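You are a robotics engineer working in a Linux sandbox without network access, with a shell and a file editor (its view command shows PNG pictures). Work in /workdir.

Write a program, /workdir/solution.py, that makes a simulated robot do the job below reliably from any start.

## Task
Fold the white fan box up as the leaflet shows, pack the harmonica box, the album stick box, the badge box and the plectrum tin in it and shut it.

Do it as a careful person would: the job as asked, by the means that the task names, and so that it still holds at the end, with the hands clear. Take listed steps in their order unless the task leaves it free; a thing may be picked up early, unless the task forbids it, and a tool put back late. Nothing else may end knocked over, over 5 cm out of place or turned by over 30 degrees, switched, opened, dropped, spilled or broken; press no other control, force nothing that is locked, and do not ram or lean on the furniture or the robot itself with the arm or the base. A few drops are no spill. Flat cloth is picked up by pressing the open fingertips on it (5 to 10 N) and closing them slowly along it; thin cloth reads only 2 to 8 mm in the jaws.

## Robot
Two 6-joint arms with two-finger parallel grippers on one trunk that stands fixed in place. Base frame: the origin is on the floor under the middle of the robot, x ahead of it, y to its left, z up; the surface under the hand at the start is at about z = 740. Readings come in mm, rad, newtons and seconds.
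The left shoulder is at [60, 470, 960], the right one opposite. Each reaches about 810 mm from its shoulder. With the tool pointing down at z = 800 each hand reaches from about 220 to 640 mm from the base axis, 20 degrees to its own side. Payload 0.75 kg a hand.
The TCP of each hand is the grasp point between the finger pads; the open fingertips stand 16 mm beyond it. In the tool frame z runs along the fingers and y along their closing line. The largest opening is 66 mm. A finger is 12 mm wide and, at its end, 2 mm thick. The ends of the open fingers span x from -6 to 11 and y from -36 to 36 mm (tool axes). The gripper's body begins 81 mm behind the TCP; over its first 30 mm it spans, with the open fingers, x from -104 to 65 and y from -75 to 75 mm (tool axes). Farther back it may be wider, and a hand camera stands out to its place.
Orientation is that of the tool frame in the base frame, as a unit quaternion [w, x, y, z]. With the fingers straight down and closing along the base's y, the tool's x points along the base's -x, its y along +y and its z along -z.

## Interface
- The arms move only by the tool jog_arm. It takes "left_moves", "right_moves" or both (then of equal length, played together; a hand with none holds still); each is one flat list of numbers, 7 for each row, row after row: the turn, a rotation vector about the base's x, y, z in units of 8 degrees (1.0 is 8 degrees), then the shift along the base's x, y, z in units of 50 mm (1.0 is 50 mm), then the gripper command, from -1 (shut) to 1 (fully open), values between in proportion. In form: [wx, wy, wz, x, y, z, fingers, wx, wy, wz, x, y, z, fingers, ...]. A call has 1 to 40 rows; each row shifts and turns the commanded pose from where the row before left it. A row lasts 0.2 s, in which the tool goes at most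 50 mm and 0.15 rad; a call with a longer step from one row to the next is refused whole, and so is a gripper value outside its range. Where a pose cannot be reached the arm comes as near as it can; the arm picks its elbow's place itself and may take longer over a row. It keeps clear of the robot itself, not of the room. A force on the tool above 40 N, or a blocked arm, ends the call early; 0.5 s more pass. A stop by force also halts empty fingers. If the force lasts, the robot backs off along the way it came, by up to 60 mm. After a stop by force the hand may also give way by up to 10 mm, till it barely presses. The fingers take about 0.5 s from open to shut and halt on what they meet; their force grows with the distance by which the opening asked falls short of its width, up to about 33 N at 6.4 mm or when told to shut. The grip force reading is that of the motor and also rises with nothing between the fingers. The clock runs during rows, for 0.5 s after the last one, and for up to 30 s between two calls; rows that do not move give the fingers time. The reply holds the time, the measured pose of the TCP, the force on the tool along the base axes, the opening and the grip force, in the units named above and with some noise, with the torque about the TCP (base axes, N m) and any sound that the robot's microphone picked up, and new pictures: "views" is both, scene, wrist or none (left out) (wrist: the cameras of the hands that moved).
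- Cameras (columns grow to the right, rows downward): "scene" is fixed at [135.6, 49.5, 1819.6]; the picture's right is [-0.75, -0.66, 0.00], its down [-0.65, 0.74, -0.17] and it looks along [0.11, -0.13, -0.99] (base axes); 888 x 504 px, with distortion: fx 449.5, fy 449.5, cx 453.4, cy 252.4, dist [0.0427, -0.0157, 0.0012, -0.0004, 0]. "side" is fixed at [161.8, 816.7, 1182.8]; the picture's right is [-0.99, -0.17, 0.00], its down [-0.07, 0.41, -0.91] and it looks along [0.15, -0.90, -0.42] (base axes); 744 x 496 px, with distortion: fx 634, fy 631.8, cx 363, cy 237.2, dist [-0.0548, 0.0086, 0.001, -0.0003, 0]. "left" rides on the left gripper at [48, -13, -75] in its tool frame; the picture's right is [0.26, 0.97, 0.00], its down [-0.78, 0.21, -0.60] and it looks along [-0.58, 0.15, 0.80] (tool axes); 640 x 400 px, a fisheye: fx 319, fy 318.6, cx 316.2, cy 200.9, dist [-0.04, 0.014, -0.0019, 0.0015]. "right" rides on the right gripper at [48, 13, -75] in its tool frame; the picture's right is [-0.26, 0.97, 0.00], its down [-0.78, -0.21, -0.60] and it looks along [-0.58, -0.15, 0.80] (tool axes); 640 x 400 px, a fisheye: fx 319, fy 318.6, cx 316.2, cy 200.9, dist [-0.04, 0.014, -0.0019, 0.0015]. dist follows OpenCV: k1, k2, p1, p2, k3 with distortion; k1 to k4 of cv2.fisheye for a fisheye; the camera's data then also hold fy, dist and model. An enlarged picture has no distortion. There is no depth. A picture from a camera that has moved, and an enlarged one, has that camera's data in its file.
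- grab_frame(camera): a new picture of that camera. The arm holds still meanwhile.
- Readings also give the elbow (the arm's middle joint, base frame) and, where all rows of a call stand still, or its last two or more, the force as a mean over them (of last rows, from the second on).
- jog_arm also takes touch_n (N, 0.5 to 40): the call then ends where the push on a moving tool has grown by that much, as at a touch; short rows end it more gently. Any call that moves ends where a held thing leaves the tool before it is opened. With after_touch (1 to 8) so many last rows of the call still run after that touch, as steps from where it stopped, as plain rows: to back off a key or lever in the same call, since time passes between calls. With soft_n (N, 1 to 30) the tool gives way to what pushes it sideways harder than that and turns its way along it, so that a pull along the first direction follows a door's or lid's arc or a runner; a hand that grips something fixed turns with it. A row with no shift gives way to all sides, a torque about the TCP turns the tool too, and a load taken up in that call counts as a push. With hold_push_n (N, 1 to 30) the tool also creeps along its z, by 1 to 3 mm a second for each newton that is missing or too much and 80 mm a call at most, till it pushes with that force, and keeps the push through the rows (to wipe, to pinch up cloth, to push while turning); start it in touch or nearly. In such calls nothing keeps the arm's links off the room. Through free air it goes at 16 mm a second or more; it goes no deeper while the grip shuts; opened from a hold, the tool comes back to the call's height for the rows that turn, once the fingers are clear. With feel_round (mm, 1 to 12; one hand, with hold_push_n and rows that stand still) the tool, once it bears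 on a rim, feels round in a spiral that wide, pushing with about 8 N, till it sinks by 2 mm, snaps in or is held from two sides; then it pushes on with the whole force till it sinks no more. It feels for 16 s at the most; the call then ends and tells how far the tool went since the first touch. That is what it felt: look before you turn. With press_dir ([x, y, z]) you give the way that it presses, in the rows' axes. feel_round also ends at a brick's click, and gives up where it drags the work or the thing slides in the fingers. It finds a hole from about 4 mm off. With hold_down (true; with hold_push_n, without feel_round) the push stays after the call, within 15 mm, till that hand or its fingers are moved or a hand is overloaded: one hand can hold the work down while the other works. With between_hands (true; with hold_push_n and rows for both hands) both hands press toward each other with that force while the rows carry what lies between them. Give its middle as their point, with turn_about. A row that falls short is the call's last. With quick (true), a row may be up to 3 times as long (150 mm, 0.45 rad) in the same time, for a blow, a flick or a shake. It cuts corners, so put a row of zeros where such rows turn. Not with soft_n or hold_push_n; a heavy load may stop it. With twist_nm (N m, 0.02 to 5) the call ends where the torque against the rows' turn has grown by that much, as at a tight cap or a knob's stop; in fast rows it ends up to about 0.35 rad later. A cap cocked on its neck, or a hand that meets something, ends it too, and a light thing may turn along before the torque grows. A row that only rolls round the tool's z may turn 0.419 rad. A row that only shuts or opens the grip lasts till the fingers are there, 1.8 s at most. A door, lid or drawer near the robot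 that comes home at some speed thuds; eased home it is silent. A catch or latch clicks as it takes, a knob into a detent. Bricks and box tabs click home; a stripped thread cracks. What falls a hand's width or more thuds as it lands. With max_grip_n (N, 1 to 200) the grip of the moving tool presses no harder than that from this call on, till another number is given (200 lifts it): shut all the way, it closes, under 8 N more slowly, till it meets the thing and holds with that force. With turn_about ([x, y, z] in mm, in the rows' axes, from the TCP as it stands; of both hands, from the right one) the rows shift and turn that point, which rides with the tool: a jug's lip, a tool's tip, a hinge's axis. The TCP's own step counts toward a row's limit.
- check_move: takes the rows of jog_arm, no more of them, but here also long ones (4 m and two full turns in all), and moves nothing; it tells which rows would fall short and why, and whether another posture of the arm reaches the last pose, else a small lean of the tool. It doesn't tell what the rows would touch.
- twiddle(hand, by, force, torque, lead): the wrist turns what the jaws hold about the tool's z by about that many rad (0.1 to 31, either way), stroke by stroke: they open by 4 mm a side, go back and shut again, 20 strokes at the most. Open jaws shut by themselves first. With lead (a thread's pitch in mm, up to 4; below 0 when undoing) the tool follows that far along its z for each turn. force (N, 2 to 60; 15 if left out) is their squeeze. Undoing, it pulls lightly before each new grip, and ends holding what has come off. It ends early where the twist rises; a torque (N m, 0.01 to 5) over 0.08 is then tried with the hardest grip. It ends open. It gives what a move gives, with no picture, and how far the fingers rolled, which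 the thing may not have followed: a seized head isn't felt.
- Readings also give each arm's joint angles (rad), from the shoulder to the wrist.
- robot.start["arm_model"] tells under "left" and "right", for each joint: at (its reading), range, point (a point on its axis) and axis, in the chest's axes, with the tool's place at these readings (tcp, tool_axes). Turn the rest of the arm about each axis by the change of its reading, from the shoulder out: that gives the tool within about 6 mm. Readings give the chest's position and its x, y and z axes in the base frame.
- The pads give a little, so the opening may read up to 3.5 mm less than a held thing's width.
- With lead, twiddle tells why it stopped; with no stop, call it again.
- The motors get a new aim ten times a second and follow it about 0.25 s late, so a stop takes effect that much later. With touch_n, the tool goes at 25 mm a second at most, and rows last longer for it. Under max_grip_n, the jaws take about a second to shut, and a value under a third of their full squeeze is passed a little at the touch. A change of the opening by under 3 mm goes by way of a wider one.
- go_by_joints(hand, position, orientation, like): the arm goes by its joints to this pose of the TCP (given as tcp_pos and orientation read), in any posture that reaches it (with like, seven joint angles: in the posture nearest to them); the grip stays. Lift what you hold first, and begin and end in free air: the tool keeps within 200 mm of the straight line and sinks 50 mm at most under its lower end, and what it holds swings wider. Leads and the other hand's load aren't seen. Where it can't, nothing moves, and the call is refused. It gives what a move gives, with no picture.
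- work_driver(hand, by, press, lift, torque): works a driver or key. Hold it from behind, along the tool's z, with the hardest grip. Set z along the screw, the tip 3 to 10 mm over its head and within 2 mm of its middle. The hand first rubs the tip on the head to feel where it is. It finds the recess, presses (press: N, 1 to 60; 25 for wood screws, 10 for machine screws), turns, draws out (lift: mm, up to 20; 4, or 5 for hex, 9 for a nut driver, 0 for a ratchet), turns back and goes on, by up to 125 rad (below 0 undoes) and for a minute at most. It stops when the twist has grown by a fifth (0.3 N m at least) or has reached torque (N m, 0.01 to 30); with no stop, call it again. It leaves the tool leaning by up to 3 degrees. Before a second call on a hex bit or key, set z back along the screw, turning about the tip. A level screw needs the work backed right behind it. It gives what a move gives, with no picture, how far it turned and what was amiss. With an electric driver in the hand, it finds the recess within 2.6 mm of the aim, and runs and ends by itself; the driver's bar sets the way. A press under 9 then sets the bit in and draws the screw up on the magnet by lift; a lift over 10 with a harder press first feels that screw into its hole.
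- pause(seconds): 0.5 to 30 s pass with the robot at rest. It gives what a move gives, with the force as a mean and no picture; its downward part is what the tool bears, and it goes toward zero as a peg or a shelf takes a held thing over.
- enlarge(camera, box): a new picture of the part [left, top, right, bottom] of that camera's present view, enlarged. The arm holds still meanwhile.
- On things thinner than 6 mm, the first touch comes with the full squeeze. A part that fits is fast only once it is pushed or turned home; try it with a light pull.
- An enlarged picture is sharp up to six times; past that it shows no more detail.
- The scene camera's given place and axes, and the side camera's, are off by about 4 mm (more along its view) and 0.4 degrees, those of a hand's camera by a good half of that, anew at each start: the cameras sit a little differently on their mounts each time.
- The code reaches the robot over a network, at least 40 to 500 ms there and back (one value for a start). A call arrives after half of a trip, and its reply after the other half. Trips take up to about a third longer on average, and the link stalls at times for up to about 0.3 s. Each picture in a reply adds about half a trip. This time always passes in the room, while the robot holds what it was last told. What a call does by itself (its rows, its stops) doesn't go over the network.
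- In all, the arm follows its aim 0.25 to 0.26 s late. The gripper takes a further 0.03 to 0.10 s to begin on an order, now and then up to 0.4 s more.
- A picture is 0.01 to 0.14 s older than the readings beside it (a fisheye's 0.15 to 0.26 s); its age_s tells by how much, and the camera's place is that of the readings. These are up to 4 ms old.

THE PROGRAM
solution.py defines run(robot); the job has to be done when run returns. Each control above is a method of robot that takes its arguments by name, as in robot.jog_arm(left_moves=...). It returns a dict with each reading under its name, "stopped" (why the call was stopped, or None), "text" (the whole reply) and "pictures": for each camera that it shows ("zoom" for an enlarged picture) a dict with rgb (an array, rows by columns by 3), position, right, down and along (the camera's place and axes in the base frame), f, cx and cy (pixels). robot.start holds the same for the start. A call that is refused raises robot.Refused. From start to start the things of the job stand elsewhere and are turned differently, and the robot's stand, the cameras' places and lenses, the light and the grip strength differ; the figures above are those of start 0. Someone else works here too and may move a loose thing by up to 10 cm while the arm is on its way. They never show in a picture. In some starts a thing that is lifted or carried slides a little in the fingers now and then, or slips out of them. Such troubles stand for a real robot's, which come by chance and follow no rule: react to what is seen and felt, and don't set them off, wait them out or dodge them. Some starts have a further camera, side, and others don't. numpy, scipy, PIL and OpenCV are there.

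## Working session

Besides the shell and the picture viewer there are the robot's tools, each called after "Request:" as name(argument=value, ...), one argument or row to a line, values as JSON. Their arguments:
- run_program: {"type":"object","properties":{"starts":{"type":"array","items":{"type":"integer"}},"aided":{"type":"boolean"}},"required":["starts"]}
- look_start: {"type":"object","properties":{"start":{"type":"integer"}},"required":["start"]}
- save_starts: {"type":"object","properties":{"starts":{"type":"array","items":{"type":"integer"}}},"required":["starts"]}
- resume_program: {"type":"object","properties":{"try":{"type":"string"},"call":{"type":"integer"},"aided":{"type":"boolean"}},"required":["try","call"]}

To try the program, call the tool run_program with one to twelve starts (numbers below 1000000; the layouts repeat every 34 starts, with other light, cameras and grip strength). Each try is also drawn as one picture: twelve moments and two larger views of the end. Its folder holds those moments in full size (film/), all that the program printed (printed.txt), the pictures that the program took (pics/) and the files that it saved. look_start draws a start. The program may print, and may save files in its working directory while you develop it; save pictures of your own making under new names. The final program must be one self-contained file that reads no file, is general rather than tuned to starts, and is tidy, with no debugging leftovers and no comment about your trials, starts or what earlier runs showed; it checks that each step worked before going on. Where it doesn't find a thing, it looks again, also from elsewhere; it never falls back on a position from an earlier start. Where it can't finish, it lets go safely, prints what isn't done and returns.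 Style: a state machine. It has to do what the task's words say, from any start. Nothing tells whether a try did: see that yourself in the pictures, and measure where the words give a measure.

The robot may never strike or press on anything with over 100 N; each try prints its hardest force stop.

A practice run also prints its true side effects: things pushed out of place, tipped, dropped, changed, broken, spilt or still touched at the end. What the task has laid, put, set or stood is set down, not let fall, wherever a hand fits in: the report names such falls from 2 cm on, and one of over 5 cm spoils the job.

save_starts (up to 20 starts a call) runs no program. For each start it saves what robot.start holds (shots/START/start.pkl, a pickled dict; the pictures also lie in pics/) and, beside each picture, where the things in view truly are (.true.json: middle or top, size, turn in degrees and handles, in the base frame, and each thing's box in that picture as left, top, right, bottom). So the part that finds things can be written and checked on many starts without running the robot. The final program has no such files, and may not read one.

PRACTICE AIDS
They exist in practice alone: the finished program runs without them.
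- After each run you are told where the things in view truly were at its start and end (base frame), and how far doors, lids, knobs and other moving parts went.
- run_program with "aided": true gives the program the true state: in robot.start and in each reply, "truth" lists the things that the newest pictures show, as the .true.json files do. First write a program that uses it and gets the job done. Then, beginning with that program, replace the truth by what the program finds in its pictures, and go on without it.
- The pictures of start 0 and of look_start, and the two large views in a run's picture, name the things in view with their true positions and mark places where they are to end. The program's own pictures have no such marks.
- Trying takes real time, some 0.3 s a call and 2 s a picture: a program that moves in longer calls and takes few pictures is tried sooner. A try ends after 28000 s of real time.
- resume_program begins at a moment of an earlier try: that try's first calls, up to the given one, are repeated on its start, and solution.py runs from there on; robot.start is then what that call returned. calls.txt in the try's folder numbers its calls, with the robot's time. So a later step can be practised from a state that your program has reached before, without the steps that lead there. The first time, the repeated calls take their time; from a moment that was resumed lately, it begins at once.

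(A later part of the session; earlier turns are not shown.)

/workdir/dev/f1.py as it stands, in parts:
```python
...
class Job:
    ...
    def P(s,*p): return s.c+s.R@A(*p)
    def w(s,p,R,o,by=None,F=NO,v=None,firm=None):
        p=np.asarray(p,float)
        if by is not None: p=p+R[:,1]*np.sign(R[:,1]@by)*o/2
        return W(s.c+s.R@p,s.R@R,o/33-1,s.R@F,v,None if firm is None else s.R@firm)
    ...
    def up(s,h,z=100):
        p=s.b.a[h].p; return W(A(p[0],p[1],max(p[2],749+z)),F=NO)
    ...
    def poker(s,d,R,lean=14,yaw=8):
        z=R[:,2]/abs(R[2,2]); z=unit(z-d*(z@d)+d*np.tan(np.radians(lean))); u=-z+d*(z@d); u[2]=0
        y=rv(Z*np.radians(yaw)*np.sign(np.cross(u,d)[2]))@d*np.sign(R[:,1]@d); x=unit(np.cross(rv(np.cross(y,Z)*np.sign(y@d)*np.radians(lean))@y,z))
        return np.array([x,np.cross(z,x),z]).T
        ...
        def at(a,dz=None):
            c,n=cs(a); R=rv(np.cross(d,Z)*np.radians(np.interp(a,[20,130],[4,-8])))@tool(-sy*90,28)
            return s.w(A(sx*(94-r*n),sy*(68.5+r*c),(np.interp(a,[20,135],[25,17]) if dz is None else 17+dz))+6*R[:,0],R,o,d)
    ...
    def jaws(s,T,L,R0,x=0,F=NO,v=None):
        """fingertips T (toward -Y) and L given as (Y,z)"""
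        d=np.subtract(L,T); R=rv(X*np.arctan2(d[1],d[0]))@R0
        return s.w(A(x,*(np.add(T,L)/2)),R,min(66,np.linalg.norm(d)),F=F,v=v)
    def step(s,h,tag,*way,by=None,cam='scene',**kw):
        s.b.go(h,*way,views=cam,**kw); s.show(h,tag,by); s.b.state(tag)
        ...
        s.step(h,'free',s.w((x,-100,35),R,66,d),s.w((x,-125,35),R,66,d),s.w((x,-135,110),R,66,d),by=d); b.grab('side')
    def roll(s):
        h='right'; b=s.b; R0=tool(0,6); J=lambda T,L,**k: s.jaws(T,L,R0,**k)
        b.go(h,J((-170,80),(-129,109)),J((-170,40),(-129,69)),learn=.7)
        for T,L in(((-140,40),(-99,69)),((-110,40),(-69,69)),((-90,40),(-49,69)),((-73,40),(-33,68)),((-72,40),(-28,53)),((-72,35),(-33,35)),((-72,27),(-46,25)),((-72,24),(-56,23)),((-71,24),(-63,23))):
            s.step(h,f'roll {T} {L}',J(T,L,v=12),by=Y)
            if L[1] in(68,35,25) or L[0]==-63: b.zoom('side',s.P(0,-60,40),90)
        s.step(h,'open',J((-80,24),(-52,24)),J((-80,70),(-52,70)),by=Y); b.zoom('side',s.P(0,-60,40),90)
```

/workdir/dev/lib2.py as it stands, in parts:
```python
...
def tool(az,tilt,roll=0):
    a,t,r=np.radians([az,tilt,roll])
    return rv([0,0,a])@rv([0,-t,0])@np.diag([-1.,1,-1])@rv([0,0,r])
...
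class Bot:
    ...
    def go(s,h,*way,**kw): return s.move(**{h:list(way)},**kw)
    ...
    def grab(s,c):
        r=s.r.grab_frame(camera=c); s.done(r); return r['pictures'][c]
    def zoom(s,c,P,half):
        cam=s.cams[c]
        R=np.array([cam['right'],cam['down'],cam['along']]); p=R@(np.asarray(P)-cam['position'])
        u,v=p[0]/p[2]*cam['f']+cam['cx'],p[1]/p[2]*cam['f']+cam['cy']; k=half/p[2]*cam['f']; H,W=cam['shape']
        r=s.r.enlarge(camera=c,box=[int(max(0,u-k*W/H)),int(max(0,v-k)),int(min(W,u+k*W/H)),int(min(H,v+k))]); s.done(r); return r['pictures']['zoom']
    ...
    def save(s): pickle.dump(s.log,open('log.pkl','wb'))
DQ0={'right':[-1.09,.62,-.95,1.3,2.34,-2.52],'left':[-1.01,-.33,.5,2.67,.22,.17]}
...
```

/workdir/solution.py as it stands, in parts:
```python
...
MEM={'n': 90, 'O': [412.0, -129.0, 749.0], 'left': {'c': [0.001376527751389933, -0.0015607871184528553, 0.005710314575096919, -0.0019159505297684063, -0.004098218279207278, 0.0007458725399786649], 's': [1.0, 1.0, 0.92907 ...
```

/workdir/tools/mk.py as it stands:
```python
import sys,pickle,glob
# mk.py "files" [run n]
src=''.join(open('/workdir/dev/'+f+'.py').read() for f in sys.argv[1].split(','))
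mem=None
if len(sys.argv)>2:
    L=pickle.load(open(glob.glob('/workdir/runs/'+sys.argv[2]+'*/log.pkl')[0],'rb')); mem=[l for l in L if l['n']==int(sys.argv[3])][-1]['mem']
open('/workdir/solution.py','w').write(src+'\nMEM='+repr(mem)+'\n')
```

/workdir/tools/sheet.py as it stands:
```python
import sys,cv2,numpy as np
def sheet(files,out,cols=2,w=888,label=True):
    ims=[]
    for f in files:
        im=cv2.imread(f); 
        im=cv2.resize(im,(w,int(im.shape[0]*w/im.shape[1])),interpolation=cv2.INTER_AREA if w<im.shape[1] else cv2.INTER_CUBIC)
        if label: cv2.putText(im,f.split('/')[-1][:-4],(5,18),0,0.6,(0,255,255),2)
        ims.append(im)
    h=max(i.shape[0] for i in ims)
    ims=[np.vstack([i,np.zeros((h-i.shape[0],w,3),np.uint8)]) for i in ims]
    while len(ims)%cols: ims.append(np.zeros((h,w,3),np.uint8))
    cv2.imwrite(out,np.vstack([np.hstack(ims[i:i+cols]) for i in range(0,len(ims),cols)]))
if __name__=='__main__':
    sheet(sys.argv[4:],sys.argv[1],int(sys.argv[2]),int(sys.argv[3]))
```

```bash
cd /workdir; cat runs/036_start0/printed.txt; python3 tools/sheet.py /tmp/s.png 2 900 runs/036_start0/pics/*zoom.png
```

```text
[93] roll (-140, 40) (-99, 69) r [   0.5 -139.9   40.7] err [0.6 0.1 0.8] F [-2.2 -0.8  0.9] w 50.4 t 142.8
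[93] roll (-140, 40) (-99, 69) box [-7. 16.  1.] 0.0 0 {'iw': 1, 'rbe': 61, 'lbe': 56, 'wt': 15, 'rs': 62, 'ls': 61, 'fw': 41, 'rfe': 70, 'lfe': 65}
[94] roll (-110, 40) (-69, 69) r [   2.5 -110.6   40.8] err [ 2.6 -0.5  0.9] F [-1.6 -2.1  0.7] w 50.7 t 144.4
[94] roll (-110, 40) (-69, 69) box [-7. 16.  1.] 0.0 0 {'iw': 1, 'rbe': 61, 'lbe': 56, 'wt': 15, 'rs': 62, 'ls': 61, 'fw': 47, 'rfe': 70, 'lfe': 65}
[95] roll (-90, 40) (-49, 69) r [  3.3 -94.   40.2] err [ 3.6 -3.8  0.1] F [-2.8 -2.7  1. ] w 50.5 t 145.6
[95] roll (-90, 40) (-49, 69) box [-7. 16.  1.] 0.0 0 {'iw': 1, 'rbe': 61, 'lbe': 56, 'wt': 15, 'rs': 62, 'ls': 61, 'fw': 63, 'rfe': 75, 'lfe': 74}
[96] roll (-73, 40) (-33, 68) r [  4.4 -78.6  40.1] err [ 4.8 -5.3  0.1] F [-2.6 -4.5  1.8] w 49.3 t 146.8
[96] roll (-73, 40) (-33, 68) box [-7. 16.  1.] 0.0 0 {'iw': 1, 'rbe': 61, 'lbe': 56, 'wt': 15, 'rs': 62, 'ls': 61, 'fw': 83, 'rfe': 86, 'lfe': 86}
[98] roll (-72, 40) (-28, 53) r [  3.9 -77.2  40.1] err [ 4.3 -4.8  0.3] F [-1.8 -3.8  1.6] w 46.8 t 148.5
[98] roll (-72, 40) (-28, 53) box [-7. 16.  1.] 0.0 0 {'iw': 1, 'rbe': 61, 'lbe': 56, 'wt': 15, 'rs': 62, 'ls': 61, 'fw': 85, 'rfe': 87, 'lfe': 87}
[99] roll (-72, 35) (-33, 35) r [  3.6 -77.3  35.8] err [ 3.9 -5.   0.8] F [-2.3 -4.3  0.3] w 39.6 t 149.9
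[99] roll (-72, 35) (-33, 35) box [-7. 16.  1.] 0.0 0 {'iw': 1, 'rbe': 61, 'lbe': 56, 'wt': 14, 'rs': 62, 'ls': 61, 'fw': 85, 'rfe': 87, 'lfe': 88}
[101] roll (-72, 27) (-46, 25) r [  4.5 -77.   28.4] err [ 4.7 -4.7  1.4] F [-1.2 -4.7  1.7] w 26.5 t 151.2
[101] roll (-72, 27) (-46, 25) box [-7. 16.  1.] 0.0 0 {'rbe': 61, 'lbe': 56, 'wt': 13, 'rs': 62, 'ls': 61, 'fw': 85, 'rfe': 87, 'lfe': 88}
[103] roll (-72, 24) (-56, 23) r [  3.3 -76.9  23.8] err [ 3.3 -4.8 -0.2] F [ 2.5 -0.2 -2.1] w 16.2 t 152.9
[103] roll (-72, 24) (-56, 23) box [-7. 16.  1.] 0.0 0 {'rbe': 61, 'lbe': 56, 'wt': 13, 'rs': 62, 'ls': 61, 'fw': 85, 'rfe': 87, 'lfe': 87}
[104] roll (-71, 24) (-63, 23) r [  3.6 -76.3  24.8] err [ 3.7 -5.1  0.8] F [-2.  -4.   1.7] w 8.5 t 154.4
[104] roll (-71, 24) (-63, 23) box [-7. 16.  1.] 0.0 0 {'rbe': 61, 'lbe': 56, 'wt': 13, 'rs': 62, 'ls': 61, 'fw': 88, 'rfe': 90, 'lfe': 90}
[106] open r [  1.8 -82.8  68.3] err [ 1.9 -2.9 -1.8] F [ 0.  -0.7 -2.8] w 27.9 t 156.3
[106] open box [-7. 16.  1.] 0.0 0 {'rbe': 61, 'lbe': 56, 'wt': 14, 'rs': 62, 'ls': 61, 'fw': 78, 'rfe': 83, 'lfe': 83}
```

View /tmp/s.png

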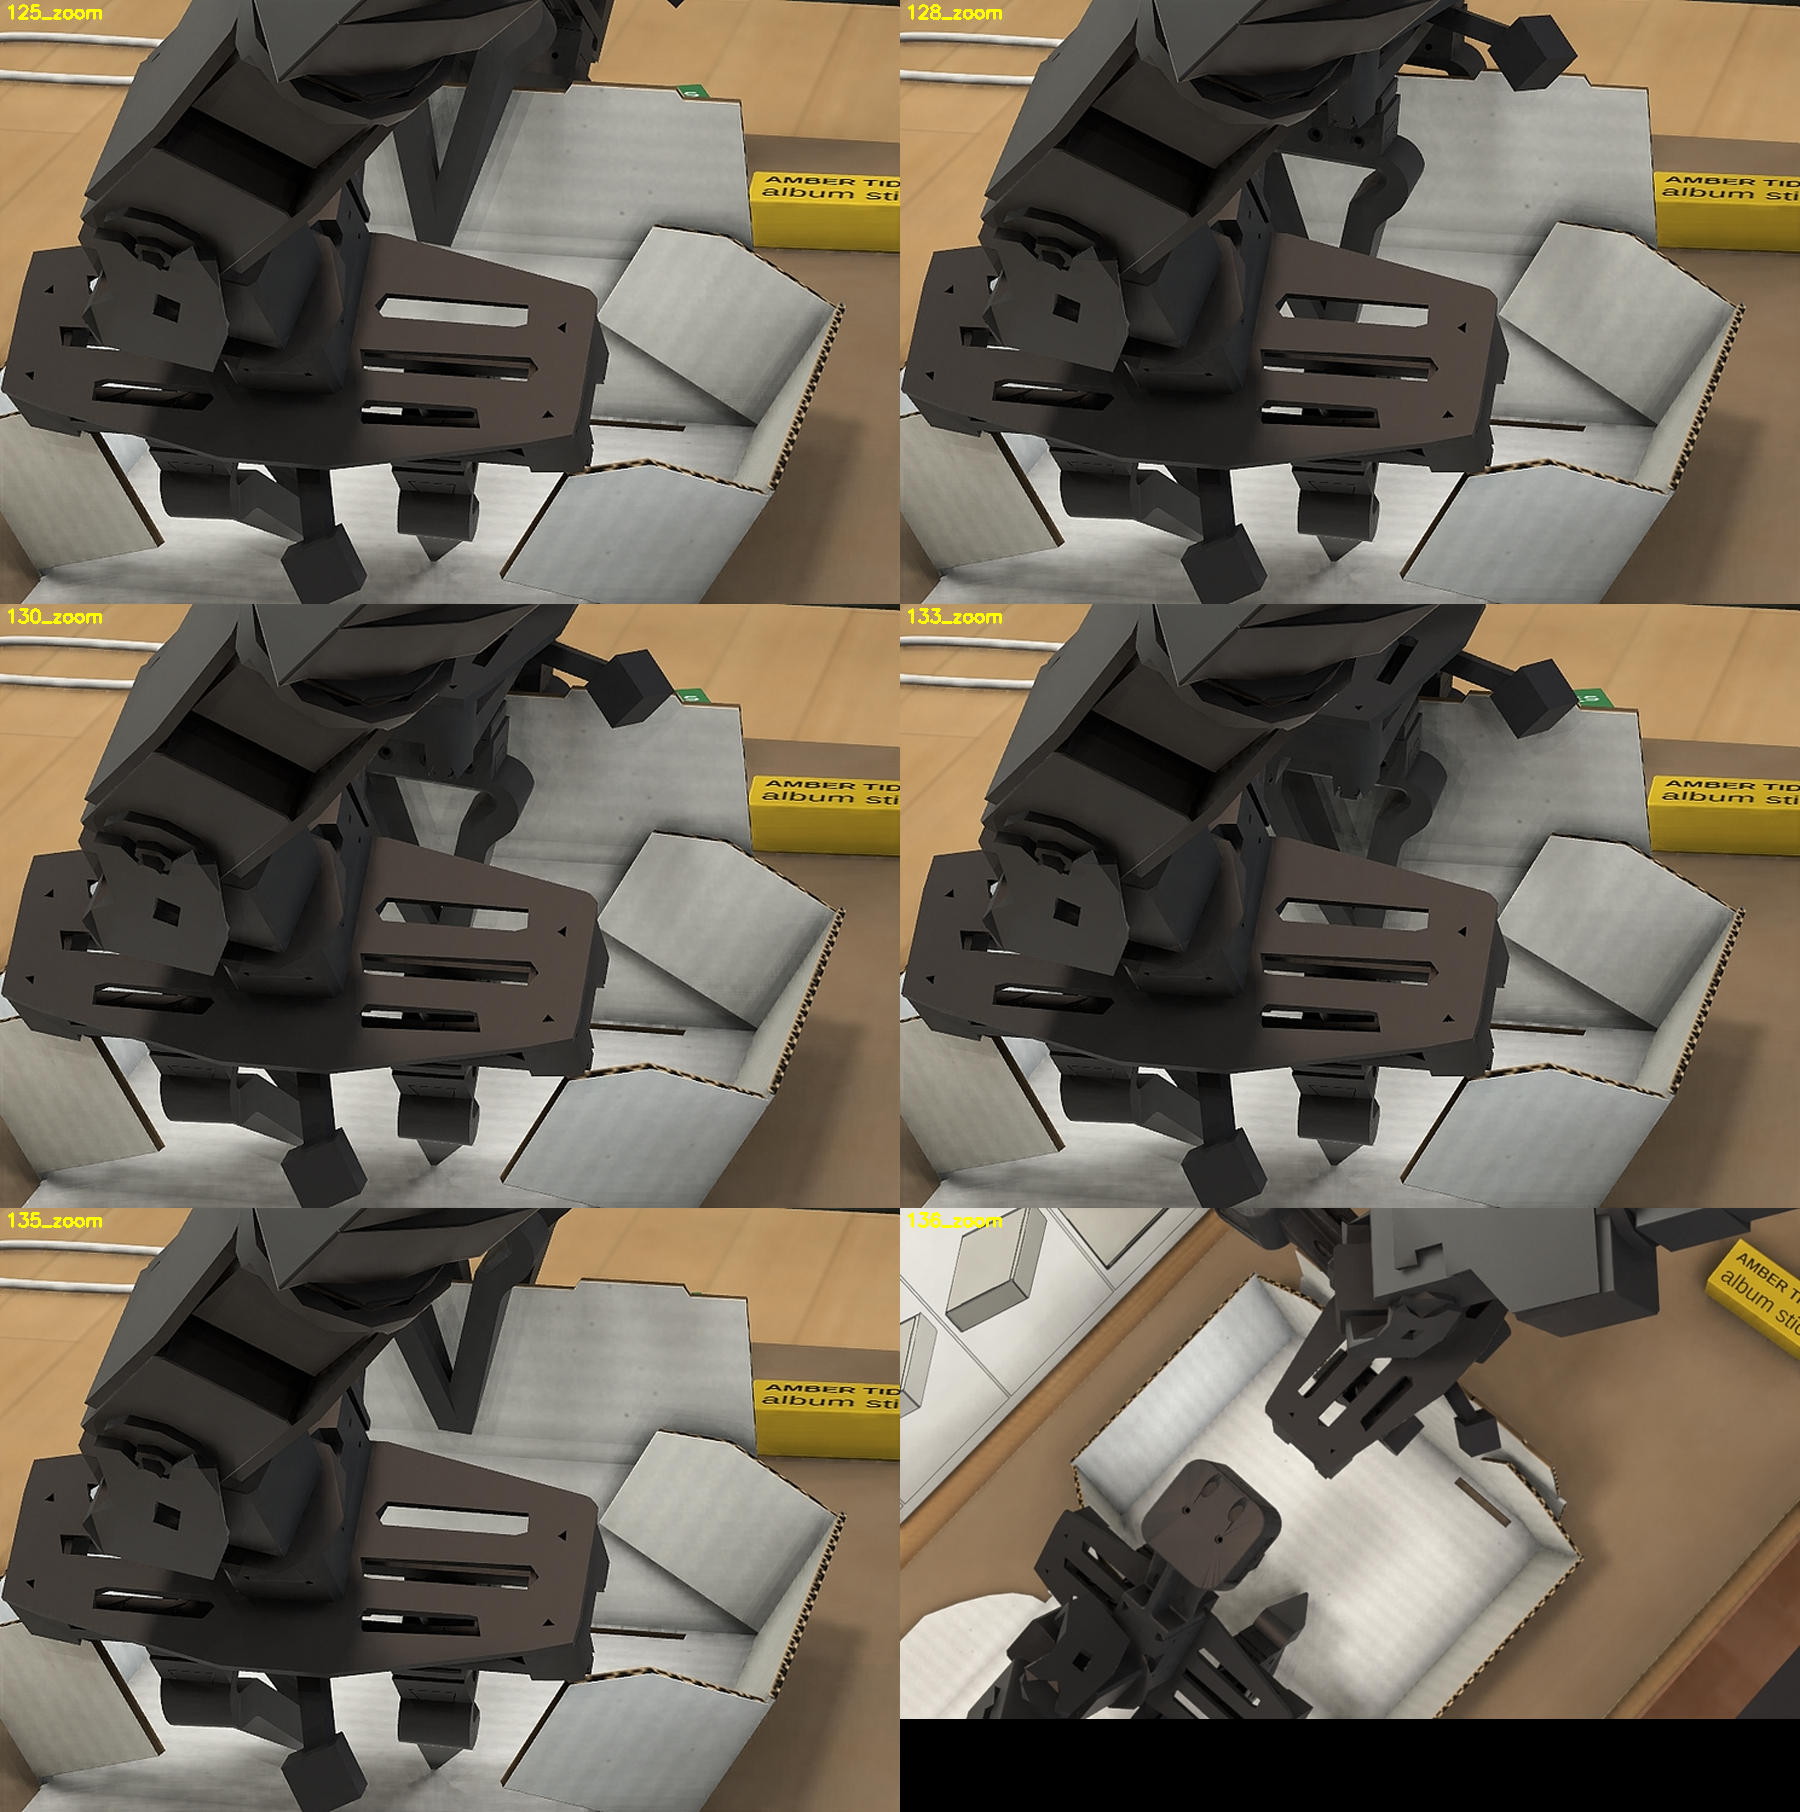

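```bash
cd /workdir; python3 - <<'E'
s=open('dev/f1.py').read()
s=s.replace("b.go(h,J((-170,80),(-129,109)),J((-170,40),(-129,69)),learn=.7)","b.go(h,J((-201,80),(-160,109)),J((-201,40),(-160,69)),learn=.7)")
open('dev/f1.py','w').write(s)
E
python3 tools/mk.py lib2,f1,e17 035 90
```

```text
(no output)
```

Request:
resume_program(
  try="035_start0",
  call=90,
  aided=true,
)

```text
start 0: the program ran to its end; ended at 158 s after 18 calls; force stops 0; side effects: fan box is still touched; picture: runs/037_start0/film.png
truly, at the start (base frame, mm): white fan box middle [412.0, -129.0, 750.0], turned 0.0 degrees; harmonica box middle [359.0, 318.0, 760.0], turned 108.0 degrees; white fan box inside top [412.0, -127.0, 752.0], turned 0.0 degrees; album stick box middle [311.0, -363.0, 758.0], turned -176.0 degrees; badge box middle [394.0, -443.0, 758.0], turned -158.0 degrees; plectrum tin middle [282.0, 212.0, 758.0], turned -55.0 degrees; white fan box left lid wing middle [308.0, 64.0, 750.0], turned to 0.0 degrees (shut 90.0, open 0.0); white fan box lid middle [412.0, 61.0, 750.0], turned to 0.0 degrees (shut 90.0, open 0.0); white fan box left back ear middle [298.0, -32.0, 750.0], turned to 0.0 degrees (shut 90.0, open 0.0); white fan box back wall middle [412.0, -31.0, 750.0], turned to -0.0 degrees (shut 90.0, open 0.0); packing project board middle [397.0, -70.0, 744.0], turned -90.0 degrees; white fan box lid flap middle [412.0, 148.0, 750.0], turned to 0.0 degrees (shut 90.0, open 0.0); white fan box left side middle [297.0, -129.0, 750.0], turned to 0.0 degrees (shut 90.0, open 0.0); white fan box right lid wing middle [516.0, 64.0, 750.0], turned to 0.0 degrees (shut 90.0, open 0.0); white fan box right back ear middle [526.0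, -32.0, 750.0], turned to 0.0 degrees (shut 90.0, open 0.0); white fan box right side middle [527.0, -129.0, 750.0], turned to 0.0 degrees (shut 90.0, open 0.0)
truly, at the end (base frame, mm): white fan box middle [405.0, -113.0, 750.0], turned 0.0 degrees; harmonica box middle [359.0, 318.0, 760.0], turned 108.0 degrees; white fan box inside top [405.0, -112.0, 752.0], turned 0.0 degrees; album stick box middle [311.0, -363.0, 758.0], turned -176.0 degrees; badge box middle [394.0, -443.0, 758.0], turned -158.0 degrees; plectrum tin middle [282.0, 212.0, 758.0], turned -55.0 degrees; packing project board middle [397.0, -70.0, 744.0], turned -90.0 degrees; white fan box wall top middle [405.0, -184.0, 799.0], turned to 138.9 degrees (shut 90.0, open 0.0); white fan box back wall middle [405.0, -16.0, 750.0], turned to 0.2 degrees (shut 90.0, open 0.0); white fan box front wall middle [405.0, -186.0, 776.0], turned to 88.6 degrees (shut 90.0, open 0.0); white fan box inner wall middle [405.0, -167.0, 776.0], turned to 5.9 degrees (shut 90.0, open 0.0); white fan box right back ear middle [488.0, -32.0, 785.0], turned to 61.5 degrees (shut 90.0, open 0.0); white fan box left back ear middle [321.0, -29.0, 785.0], turned to 56.7 degrees (shut 90.0, open 0.0); white fan box right side middle [508.0, -114.0, 772.0], turned to 56.5 degrees (shut 90.0, open 0.0); white fan box left side middle [301.0, -113.0, 771.0], turned to 54.1 degrees (shut 90.0, open 0.0); white fan box right front ear middle [502.0, -154.0, 776.0], turned to 165.4 degrees (shut 90.0, open 0.0)
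truly, parts that move: white fan box left lid wing turns from 90 (shut) to 0 (open) degrees: 0 at the start, 0 to 0 on the way, 0 at the end; white fan box lid turns from 90 (shut) to 0 (open) degrees: 0 at the start, 0 to 0 on the way, 0 at the end; white fan box left back ear turns from 90 (shut) to 0 (open) degrees: 0 at the start, 0 to 56.7 on the way, 56.7 at the end; white fan box back wall turns from 90 (shut) to 0 (open) degrees: -0 at the start, -0 to 0.2 on the way, 0.2 at the end; white fan box lid flap turns from 90 (shut) to 0 (open) degrees: 0 at the start, 0 to 0 on the way, 0 at the end; white fan box left side turns from 90 (shut) to 0 (open) degrees: 0 at the start, 0 to 61 on the way, 54.1 at the end; white fan box right lid wing turns from 90 (shut) to 0 (open) degrees: 0 at the start, 0 to 0 on the way, 0 at the end; white fan box right back ear turns from 90 (shut) to 0 (open) degrees: 0 at the start, 0 to 61.5 on the way, 61.5 at the end
40.4] err [ 3.2 -1.7  0.4] F [-2.5 -2.1  1.3] w 50.2 t 143.5
[93] roll (-140, 40) (-99, 69) box [-7. 16.  1.] 0.0 0 {'iw': 2, 'rbe': 61, 'lbe': 56, 'wt': 18, 'rs': 62, 'ls': 61, 'fw': 65, 'rfe': 76, 'lfe': 75}
[94] roll (-110, 40) (-69, 69) r [   3.8 -112.9   40.9] err [ 4.  -2.9  0.9] F [-2.4 -3.4  1.4] w 50.1 t 144.8
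[94] roll (-110, 40) (-69, 69) box [-7. 16.  1.] 0.0 0 {'iw': 2, 'rbe': 61, 'lbe': 56, 'wt': 18, 'rs': 62, 'ls': 61, 'fw': 88, 'rfe': 92, 'lfe': 92}
[95] roll (-90, 40) (-49, 69) r [  4.4 -96.1  39.1] err [ 4.7 -6.1 -1.1] F [-3.8 -4.9  1.9] w 49.9 t 146.1
[95] roll (-90, 40) (-49, 69) box [-7. 16.  1.] 0.0 0 {'iw': 3, 'rbe': 61, 'lbe': 56, 'wt': 23, 'rs': 63, 'ls': 61, 'fw': 100, 'rfe': 116, 'lfe': 115}
[96] roll (-73, 40) (-33, 68) r [  7.  -78.1  40.7] err [ 7.3 -5.2  0.6] F [-1.6 -4.5  2.2] w 48.5 t 147.7
[96] roll (-73, 40) (-33, 68) box [-7. 16.  1.] 0.0 0 {'iw': 6, 'rbe': 61, 'lbe': 56, 'wt': 32, 'rs': 60, 'ls': 61, 'fw': 106, 'rfe': 132, 'lfe': 130}
[98] roll (-72, 40) (-28, 53) r [  6.7 -72.5  45. ] err [ 7.1 -0.7  5.3] F [-1.5 -2.7  5.8] w 45.7 t 149.4
[98] roll (-72, 40) (-28, 53) box [-7. 16.  1.] 0.0 0 {'iw': 10, 'rbe': 61, 'lbe': 56, 'wt': 44, 'rs': 59, 'ls': 61, 'fw': 111, 'rfe': 147, 'lfe': 145}
[99] roll (-72, 35) (-33, 35) r [  6.7 -65.   44.4] err [6.9 7.4 9.8] F [-0.3  0.4  5.7] w 39.8 t 150.9
[99] roll (-72, 35) (-33, 35) box [-7. 16.  1.] 0.0 0 {'iw': 10, 'rbe': 61, 'lbe': 56, 'wt': 67, 'rs': 56, 'ls': 61, 'fw': 113, 'rfe': 156, 'lfe': 156}
[101] roll (-72, 27) (-46, 25) r [  6.5 -59.2  38.2] err [ 6.5 12.8 11.6] F [1.6 2.8 7.4] w 26.0 t 152.2
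[101] roll (-72, 27) (-46, 25) box [-7. 16.  1.] 0.0 0 {'iw': 8, 'rbe': 61, 'lbe': 56, 'wt': 95, 'rs': 56, 'ls': 61, 'fw': 112, 'rfe': 168, 'lfe': 168}
[103] roll (-72, 24) (-56, 23) r [  5.5 -67.8  37.6] err [ 5.4  8.5 13.6] F [ 0.8  1.4 -0.6] w 24.5 t 154.0
[103] roll (-72, 24) (-56, 23) box [-7. 16.  1.] 0.0 0 {'iw': 4, 'rbe': 61, 'lbe': 56, 'wt': 119, 'rs': 56, 'ls': 61, 'fw': 104, 'rfe': 170, 'lfe': 170}
[104] roll (-71, 24) (-63, 23) r [  4.8 -69.9  36.7] err [ 4.9  4.3 12.5] F [-6.5 -5.3 17.2] w 14.4 t 155.5
[104] roll (-71, 24) (-63, 23) box [-7. 16.  1.] 0.0 0 {'iw': -6, 'rbe': 61, 'lbe': 56, 'wt': 146, 'rs': 56, 'ls': 61, 'fw': 95, 'rfe': 166, 'lfe': 166}
[106] open r [  1.5 -79.5  69.7] err [ 1.5  0.3 -0.3] F [-0.5  0.9 -1.1] w 27.5 t 157.3
[106] open box [-7. 16.  1.] 0.0 0 {'iw': 6, 'rbe': 61, 'lbe': 56, 'wt': 138, 'rs': 56, 'ls': 54, 'fw': 88, 'rfe': 165, 'lfe': 166}
```

```bash
cd /workdir; python3 tools/sheet.py /tmp/s.png 2 800 runs/037_start0/pics/*zoom.png
```

```text
(no output)
```

View /tmp/s.png

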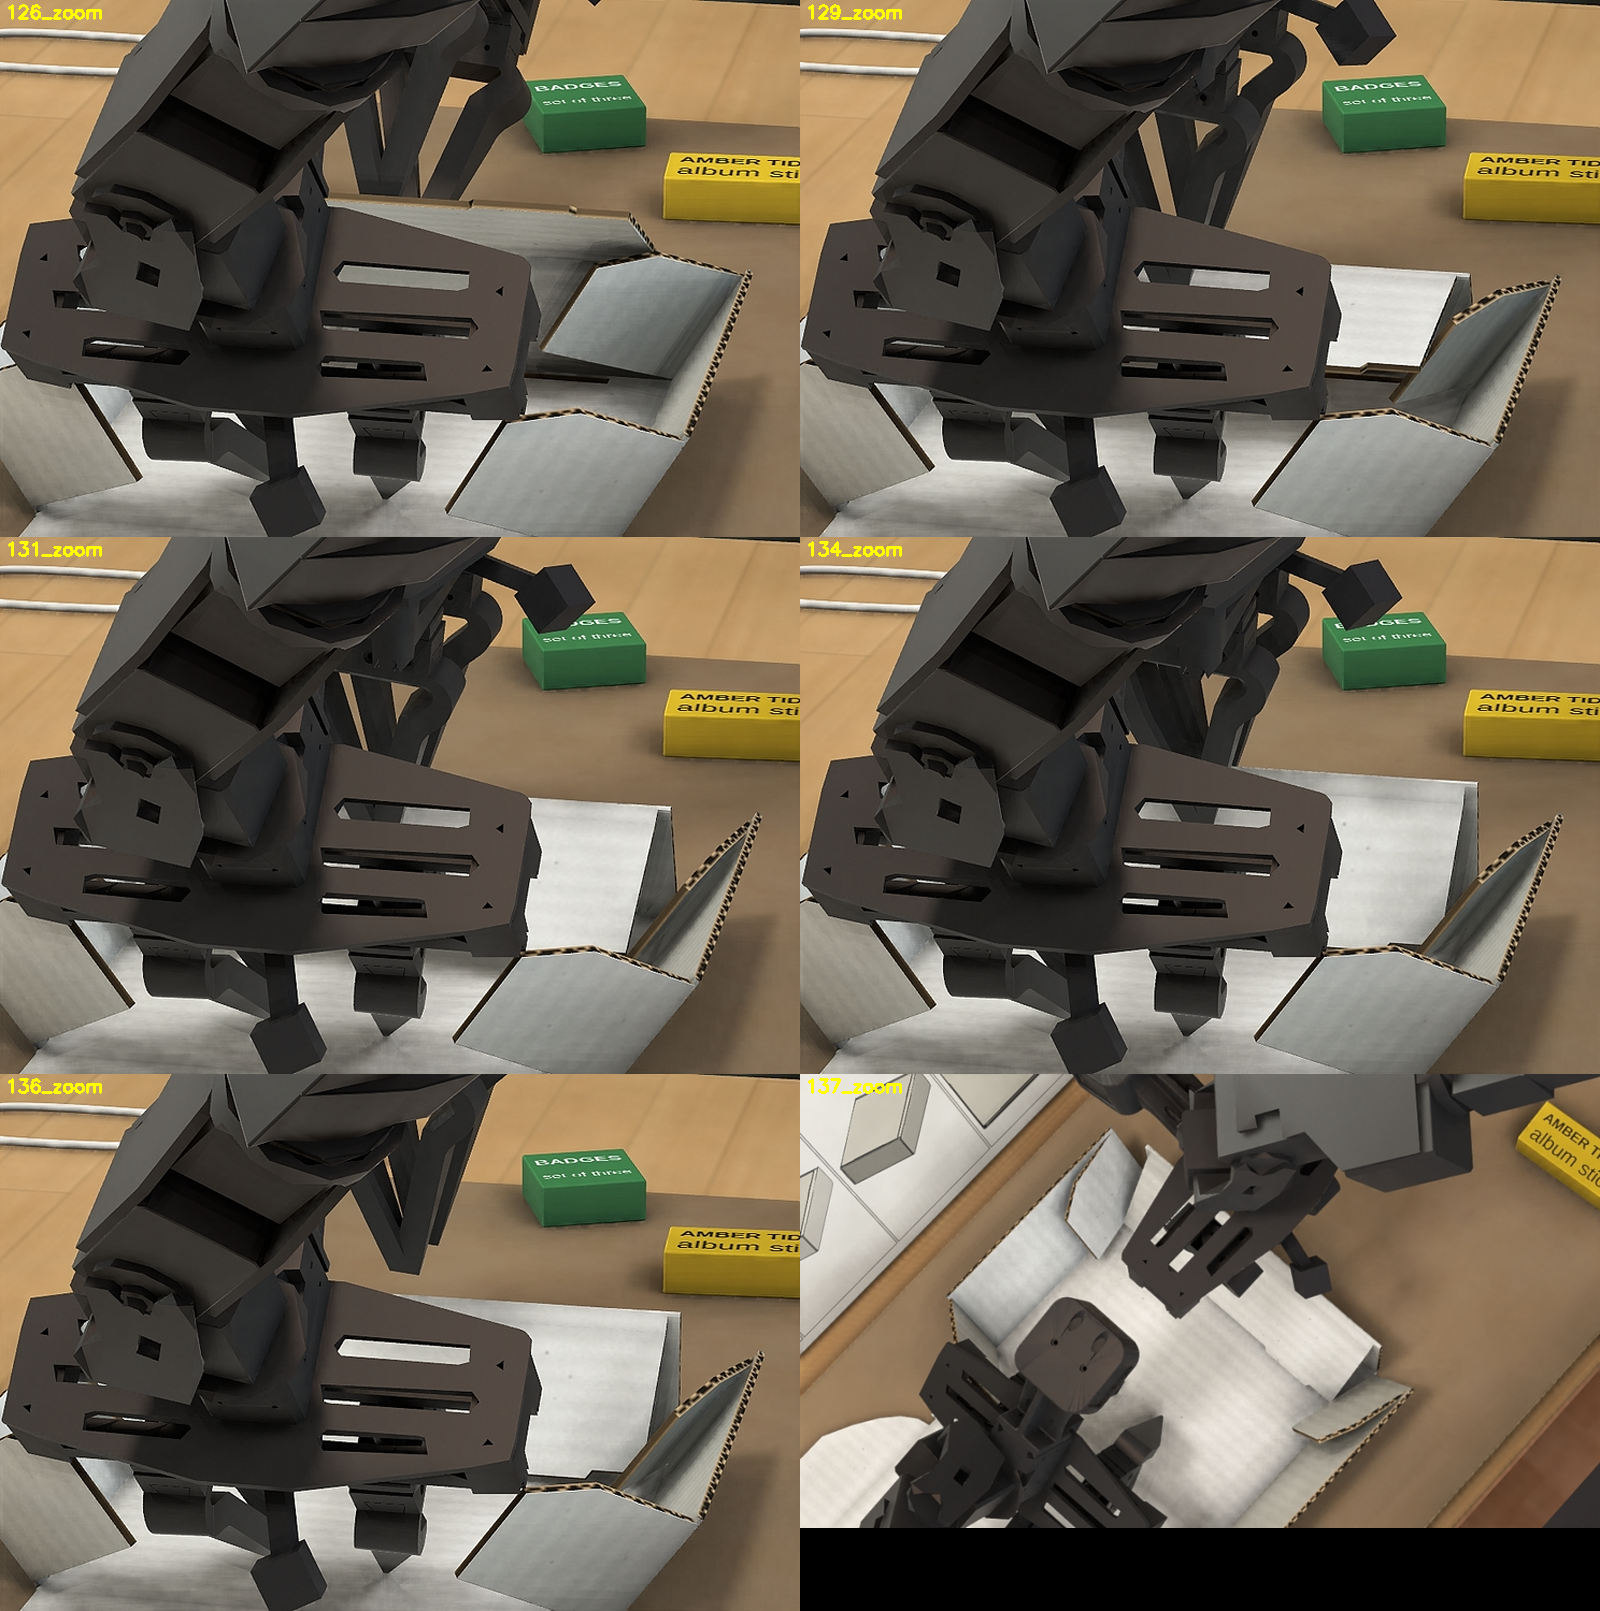

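```bash
cd /workdir
python3 - <<'E'
s=open('dev/f1.py').read()
s=s[:s.index("    def roll(s):")]+'''    def erect(s,sx,h='right'):
        d=-sx*X; R=s.poker(d,tool(90,17),6,0); at=lambda x,z,v=None,f=0: s.w((sx*x,-28,z),R,66,d,f*d,v)
        s.step(h,'erect',s.up(h,110),at(128,110),at(128,36),at(110,36),at(90,38,8,2),by=d)
        s.step(h,'let go',at(106,36,4),at(120,40),at(120,110),by=d)
    def roll(s):
        h='right'; b=s.b; R0=tool(0,6); J=lambda T,L,**k: s.jaws(T,L,R0,**k)
        b.go(h,J((-201,80),(-160,109)),J((-201,46),(-160,75)),learn=.7)
        for T,L in(((-160,56),(-119,85)),((-125,66),(-84,95)),((-100,62),(-59,91)),((-84,52),(-43,81)),((-74,40),(-32,67)),((-73,38),(-28,52)),((-73,33),(-33,35)),((-73,27),(-46,25)),((-72,24),(-56,23)),((-71,24),(-63,23))):
            s.step(h,f'roll {T} {L}',J(T,L,v=12),by=Y)
            if L[1] in(81,52,25) or L[0]==-63: b.zoom('side',s.P(0,-60,40),90)
        s.step(h,'open',J((-80,24),(-52,24)),J((-80,70),(-52,70)),by=Y); b.zoom('side',s.P(0,-60,40),90)
'''
open('dev/f1.py','w').write(s)
E
cat > dev/e17.py <<'E'
def run(robot):
    b=Bot(robot,DQ0,MEM); b.grab('scene'); j=Job(b)
    j.erect(1); j.erect(-1)
    j.roll(); b.zoom('scene',j.P(0,-30,40),130)
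    b.save()
E
python3 tools/mk.py lib2,f1,e17 035 90
```

```text
(no output)
```

Request:
resume_program(
  try="035_start0",
  call=90,
  aided=true,
)

```text
start 0: the program ran to its end; ended at 177 s after 23 calls; force stops 0; side effects: fan box is still touched; fan box inner is still touched; picture: runs/038_start0/film.png
truly, at the start (base frame, mm): white fan box middle [412.0, -129.0, 750.0], turned 0.0 degrees; harmonica box middle [359.0, 318.0, 760.0], turned 108.0 degrees; white fan box inside top [412.0, -127.0, 752.0], turned 0.0 degrees; album stick box middle [311.0, -363.0, 758.0], turned -176.0 degrees; badge box middle [394.0, -443.0, 758.0], turned -158.0 degrees; plectrum tin middle [282.0, 212.0, 758.0], turned -55.0 degrees; white fan box left lid wing middle [308.0, 64.0, 750.0], turned to 0.0 degrees (shut 90.0, open 0.0); white fan box lid middle [412.0, 61.0, 750.0], turned to 0.0 degrees (shut 90.0, open 0.0); white fan box left back ear middle [298.0, -32.0, 750.0], turned to 0.0 degrees (shut 90.0, open 0.0); white fan box back wall middle [412.0, -31.0, 750.0], turned to -0.0 degrees (shut 90.0, open 0.0); packing project board middle [397.0, -70.0, 744.0], turned -90.0 degrees; white fan box lid flap middle [412.0, 148.0, 750.0], turned to 0.0 degrees (shut 90.0, open 0.0); white fan box left side middle [297.0, -129.0, 750.0], turned to 0.0 degrees (shut 90.0, open 0.0); white fan box right lid wing middle [516.0, 64.0, 750.0], turned to 0.0 degrees (shut 90.0, open 0.0); white fan box right back ear middle [526.0, -32.0, 750.0], turned to 0.0 degrees (shut 90.0, open 0.0); white fan box right side middle [527.0, -129.0, 750.0], turned to 0.0 degrees (shut 90.0, open 0.0)
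truly, at the end (base frame, mm): white fan box middle [404.0, -114.0, 750.0], turned -1.0 degrees; harmonica box middle [359.0, 318.0, 760.0], turned 108.0 degrees; white fan box inside top [404.0, -112.0, 752.0], turned -1.0 degrees; album stick box middle [311.0, -363.0, 758.0], turned -176.0 degrees; badge box middle [394.0, -443.0, 758.0], turned -158.0 degrees; plectrum tin middle [282.0, 212.0, 758.0], turned -55.0 degrees; white fan box inner wall middle [404.0, -192.0, 833.0], turned to -0.4 degrees (shut 90.0, open 0.0); packing project board middle [397.0, -70.0, 744.0], turned -90.0 degrees; white fan box wall top middle [404.0, -194.0, 804.0], turned to 14.2 degrees (shut 90.0, open 0.0); white fan box back wall middle [405.0, -16.0, 751.0], turned to 0.3 degrees (shut 90.0, open 0.0); white fan box front wall middle [404.0, -190.0, 776.0], turned to 80.1 degrees (shut 90.0, open 0.0); white fan box right front ear middle [478.0, -185.0, 786.0], turned to 84.7 degrees (shut 90.0, open 0.0); white fan box right back ear middle [483.0, -31.0, 784.0], turned to 59.0 degrees (shut 90.0, open 0.0); white fan box left front ear middle [327.0, -184.0, 787.0], turned to 84.1 degrees (shut 90.0, open 0.0); white fan box left back ear middle [324.0, -29.0, 784.0], turned to 56.7 degrees (shut 90.0, open 0.0); white fan box right side middle [505.0, -115.0, 773.0], turned to 63.8 degrees (shut 90.0, open 0.0)
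truly, parts that move: white fan box left lid wing turns from 90 (shut) to 0 (open) degrees: 0 at the start, 0 to 0 on the way, 0 at the end; white fan box lid turns from 90 (shut) to 0 (open) degrees: 0 at the start, -0.1 to 0 on the way, -0.1 at the end; white fan box left back ear turns from 90 (shut) to 0 (open) degrees: 0 at the start, 0 to 56.7 on the way, 56.7 at the end; white fan box back wall turns from 90 (shut) to 0 (open) degrees: -0 at the start, -0 to 0.3 on the way, 0.3 at the end; white fan box lid flap turns from 90 (shut) to 0 (open) degrees: 0 at the start, 0 to 0 on the way, 0 at the end; white fan box left side turns from 90 (shut) to 0 (open) degrees: 0 at the start, 0 to 88.4 on the way, 69.6 at the end; white fan box right lid wing turns from 90 (shut) to 0 (open) degrees: 0 at the start, 0 to 0 on the way, 0 at the end; white fan box right back ear turns from 90 (shut) to 0 (open) degrees: 0 at the start, 0 to 61.5 on the way, 59 at the end
 roll (-125, 66) (-84, 95) r [   2.3 -125.9   66. ] err [ 2.4 -0.9  0.1] F [-0.5 -1.2 -1.8] w 50.4 t 161.6
[98] roll (-125, 66) (-84, 95) box [-8. 15.  1.] -1.0 0 {'iw': 1, 'rbe': 59, 'lbe': 56, 'wt': 15, 'rs': 73, 'ls': 69, 'fw': 45, 'rfe': 71, 'lfe': 67}
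[99] roll (-100, 62) (-59, 91) r [   3.4 -103.1   63.2] err [ 3.7 -2.9  1.1] F [-2.5 -2.6  1.9] w 50.5 t 163.0
[99] roll (-100, 62) (-59, 91) box [-8. 15.  1.] -1.0 0 {'iw': 1, 'rbe': 59, 'lbe': 56, 'wt': 16, 'rs': 68, 'ls': 69, 'fw': 61, 'rfe': 77, 'lfe': 74}
[100] roll (-84, 52) (-43, 81) r [  4.6 -85.1  58.6] err [ 4.8 -1.3  6.7] F [-4.1 -4.7  9.6] w 50.0 t 164.2
[100] roll (-84, 52) (-43, 81) box [-8. 15.  1.] -1.0 0 {'iw': 1, 'rbe': 59, 'lbe': 56, 'wt': 16, 'rs': 67, 'ls': 69, 'fw': 77, 'rfe': 84, 'lfe': 83}
[102] roll (-74, 40) (-32, 67) r [  5.3 -68.2  52.9] err [ 5.3  5.3 13.3] F [-7.2 -5.5 15.7] w 49.6 t 165.6
[102] roll (-74, 40) (-32, 67) box [-8. 15.  1.] -1.0 0 {'iw': 1, 'rbe': 59, 'lbe': 56, 'wt': 14, 'rs': 67, 'ls': 69, 'fw': 96, 'rfe': 106, 'lfe': 104}
[103] roll (-73, 38) (-28, 52) r [  5.5 -65.8  52. ] err [ 5.6  6.6 14.4] F [-4.5 -3.6 17.9] w 46.2 t 167.3
[103] roll (-73, 38) (-28, 52) box [-8. 15.  1.] -1.0 0 {'iw': 1, 'rbe': 59, 'lbe': 56, 'wt': 14, 'rs': 65, 'ls': 69, 'fw': 98, 'rfe': 116, 'lfe': 110}
[105] roll (-73, 33) (-33, 35) r [  1.9 -75.2  34.1] err [ 2.1 -2.1  0.9] F [-1.9 -4.1  0.8] w 40.1 t 169.5
[105] roll (-73, 33) (-33, 35) box [-8. 15.  1.] -1.0 0 {'rbe': 59, 'lbe': 56, 'wt': 13, 'rs': 63, 'ls': 69, 'fw': 87, 'rfe': 89, 'lfe': 90}
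[106] roll (-73, 27) (-46, 25) r [  3.7 -77.1  28.1] err [ 3.9 -3.9  1.1] F [-2.4 -4.1  2.9] w 27.5 t 170.7
[106] roll (-73, 27) (-46, 25) box [-8. 15.  1.] -1.0 0 {'rbe': 59, 'lbe': 56, 'wt': 13, 'rs': 63, 'ls': 69, 'fw': 86, 'rfe': 88, 'lfe': 88}
[108] roll (-72, 24) (-56, 23) r [  3.4 -76.4  23.9] err [ 3.5 -4.4 -0.1] F [ 2.9  0.2 -1.2] w 16.0 t 172.4
[108] roll (-72, 24) (-56, 23) box [-8. 15.  1.] -1.0 0 {'rbe': 59, 'lbe': 56, 'wt': 12, 'rs': 63, 'ls': 69, 'fw': 86, 'rfe': 88, 'lfe': 89}
[109] roll (-71, 24) (-63, 23) r [  4.4 -76.1  24.7] err [ 4.5 -4.9  0.6] F [-3.5 -5.7  1.4] w 8.5 t 174.0
[109] roll (-71, 24) (-63, 23) box [-8. 15.  1.] -1.0 0 {'rbe': 59, 'lbe': 56, 'wt': 11, 'rs': 63, 'ls': 69, 'fw': 88, 'rfe': 90, 'lfe': 90}
[111] open r [  1.1 -81.7  67.6] err [ 1.2 -1.7 -2.4] F [ 0.1 -0.9 -1.9] w 27.9 t 175.8
[111] open box [-8. 15.  1.] -1.0 0 {'rbe': 59, 'lbe': 56, 'wt': 14, 'rs': 63, 'ls': 69, 'fw': 80, 'rfe': 84, 'lfe': 84}
```

```bash
cd /workdir; head -12 runs/038_start0/printed.txt; python3 tools/sheet.py /tmp/s.png 2 800 runs/038_start0/pics/*zoom.png
```

```text
[92] erect r [ 92.9 -31.   37.3] err [ 3.3 -2.7 -0.8] F [ 8.9  3.4 -3. ] w 65.2 t 145.0
[92] erect box [-7. 15.  1.] -1.0 0 {'iw': 1, 'rbe': 60, 'lbe': 56, 'wt': 15, 'rs': 83, 'ls': 61, 'fw': 39, 'rfe': 78}
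[93] let go r [118.  -29.3 108.4] err [-1.2 -1.3 -1.5] F [ 0.5  0.7 -2.3] w 64.4 t 147.5
[93] let go box [-7. 15.  1.] -1.0 0 {'iw': 1, 'rbe': 59, 'lbe': 56, 'wt': 15, 'rs': 75, 'ls': 61, 'fw': 39, 'rfe': 70, 'lfe': 65}
[94] erect r [-93.  -28.   38.2] err [-3.6  0.2 -0.1] F [-5.7 -1.8  1.1] w 64.9 t 151.2
[94] erect box [-7. 15.  1.] -1.0 0 {'iw': 1, 'rbe': 59, 'lbe': 56, 'wt': 15, 'rs': 75, 'ls': 88, 'fw': 36, 'rfe': 70, 'lfe': 83}
[95] let go r [-118.9  -28.3  110.9] err [ 0.1 -0.4  0.8] F [ 0.3 -0.3 -1.9] w 64.0 t 153.8
[95] let go box [-7. 15.  1.] -1.0 0 {'iw': 1, 'rbe': 59, 'lbe': 56, 'wt': 15, 'rs': 75, 'ls': 69, 'fw': 36, 'rfe': 70, 'lfe': 65}
[97] roll (-160, 56) (-119, 85) r [   2.  -160.5   56.6] err [ 2.1 -0.4  0.6] F [ 0.4 -0.2 -1.6] w 50.4 t 160.0
[97] roll (-160, 56) (-119, 85) box [-8. 15.  1.] -1.0 0 {'iw': 1, 'rbe': 59, 'lbe': 56, 'wt': 15, 'rs': 75, 'ls': 69, 'fw': 36, 'rfe': 70, 'lfe': 65}
[98] roll (-125, 66) (-84, 95) r [   2.3 -125.9   66. ] err [ 2.4 -0.9  0.1] F [-0.5 -1.2 -1.8] w 50.4 t 161.6
[98] roll (-125, 66) (-84, 95) box [-8. 15.  1.] -1.0 0 {'iw': 1, 'rbe': 59, 'lbe': 56, 'wt': 15, 'rs': 73, 'ls': 69, 'fw': 45, 'rfe': 71, 'lfe': 67}
```

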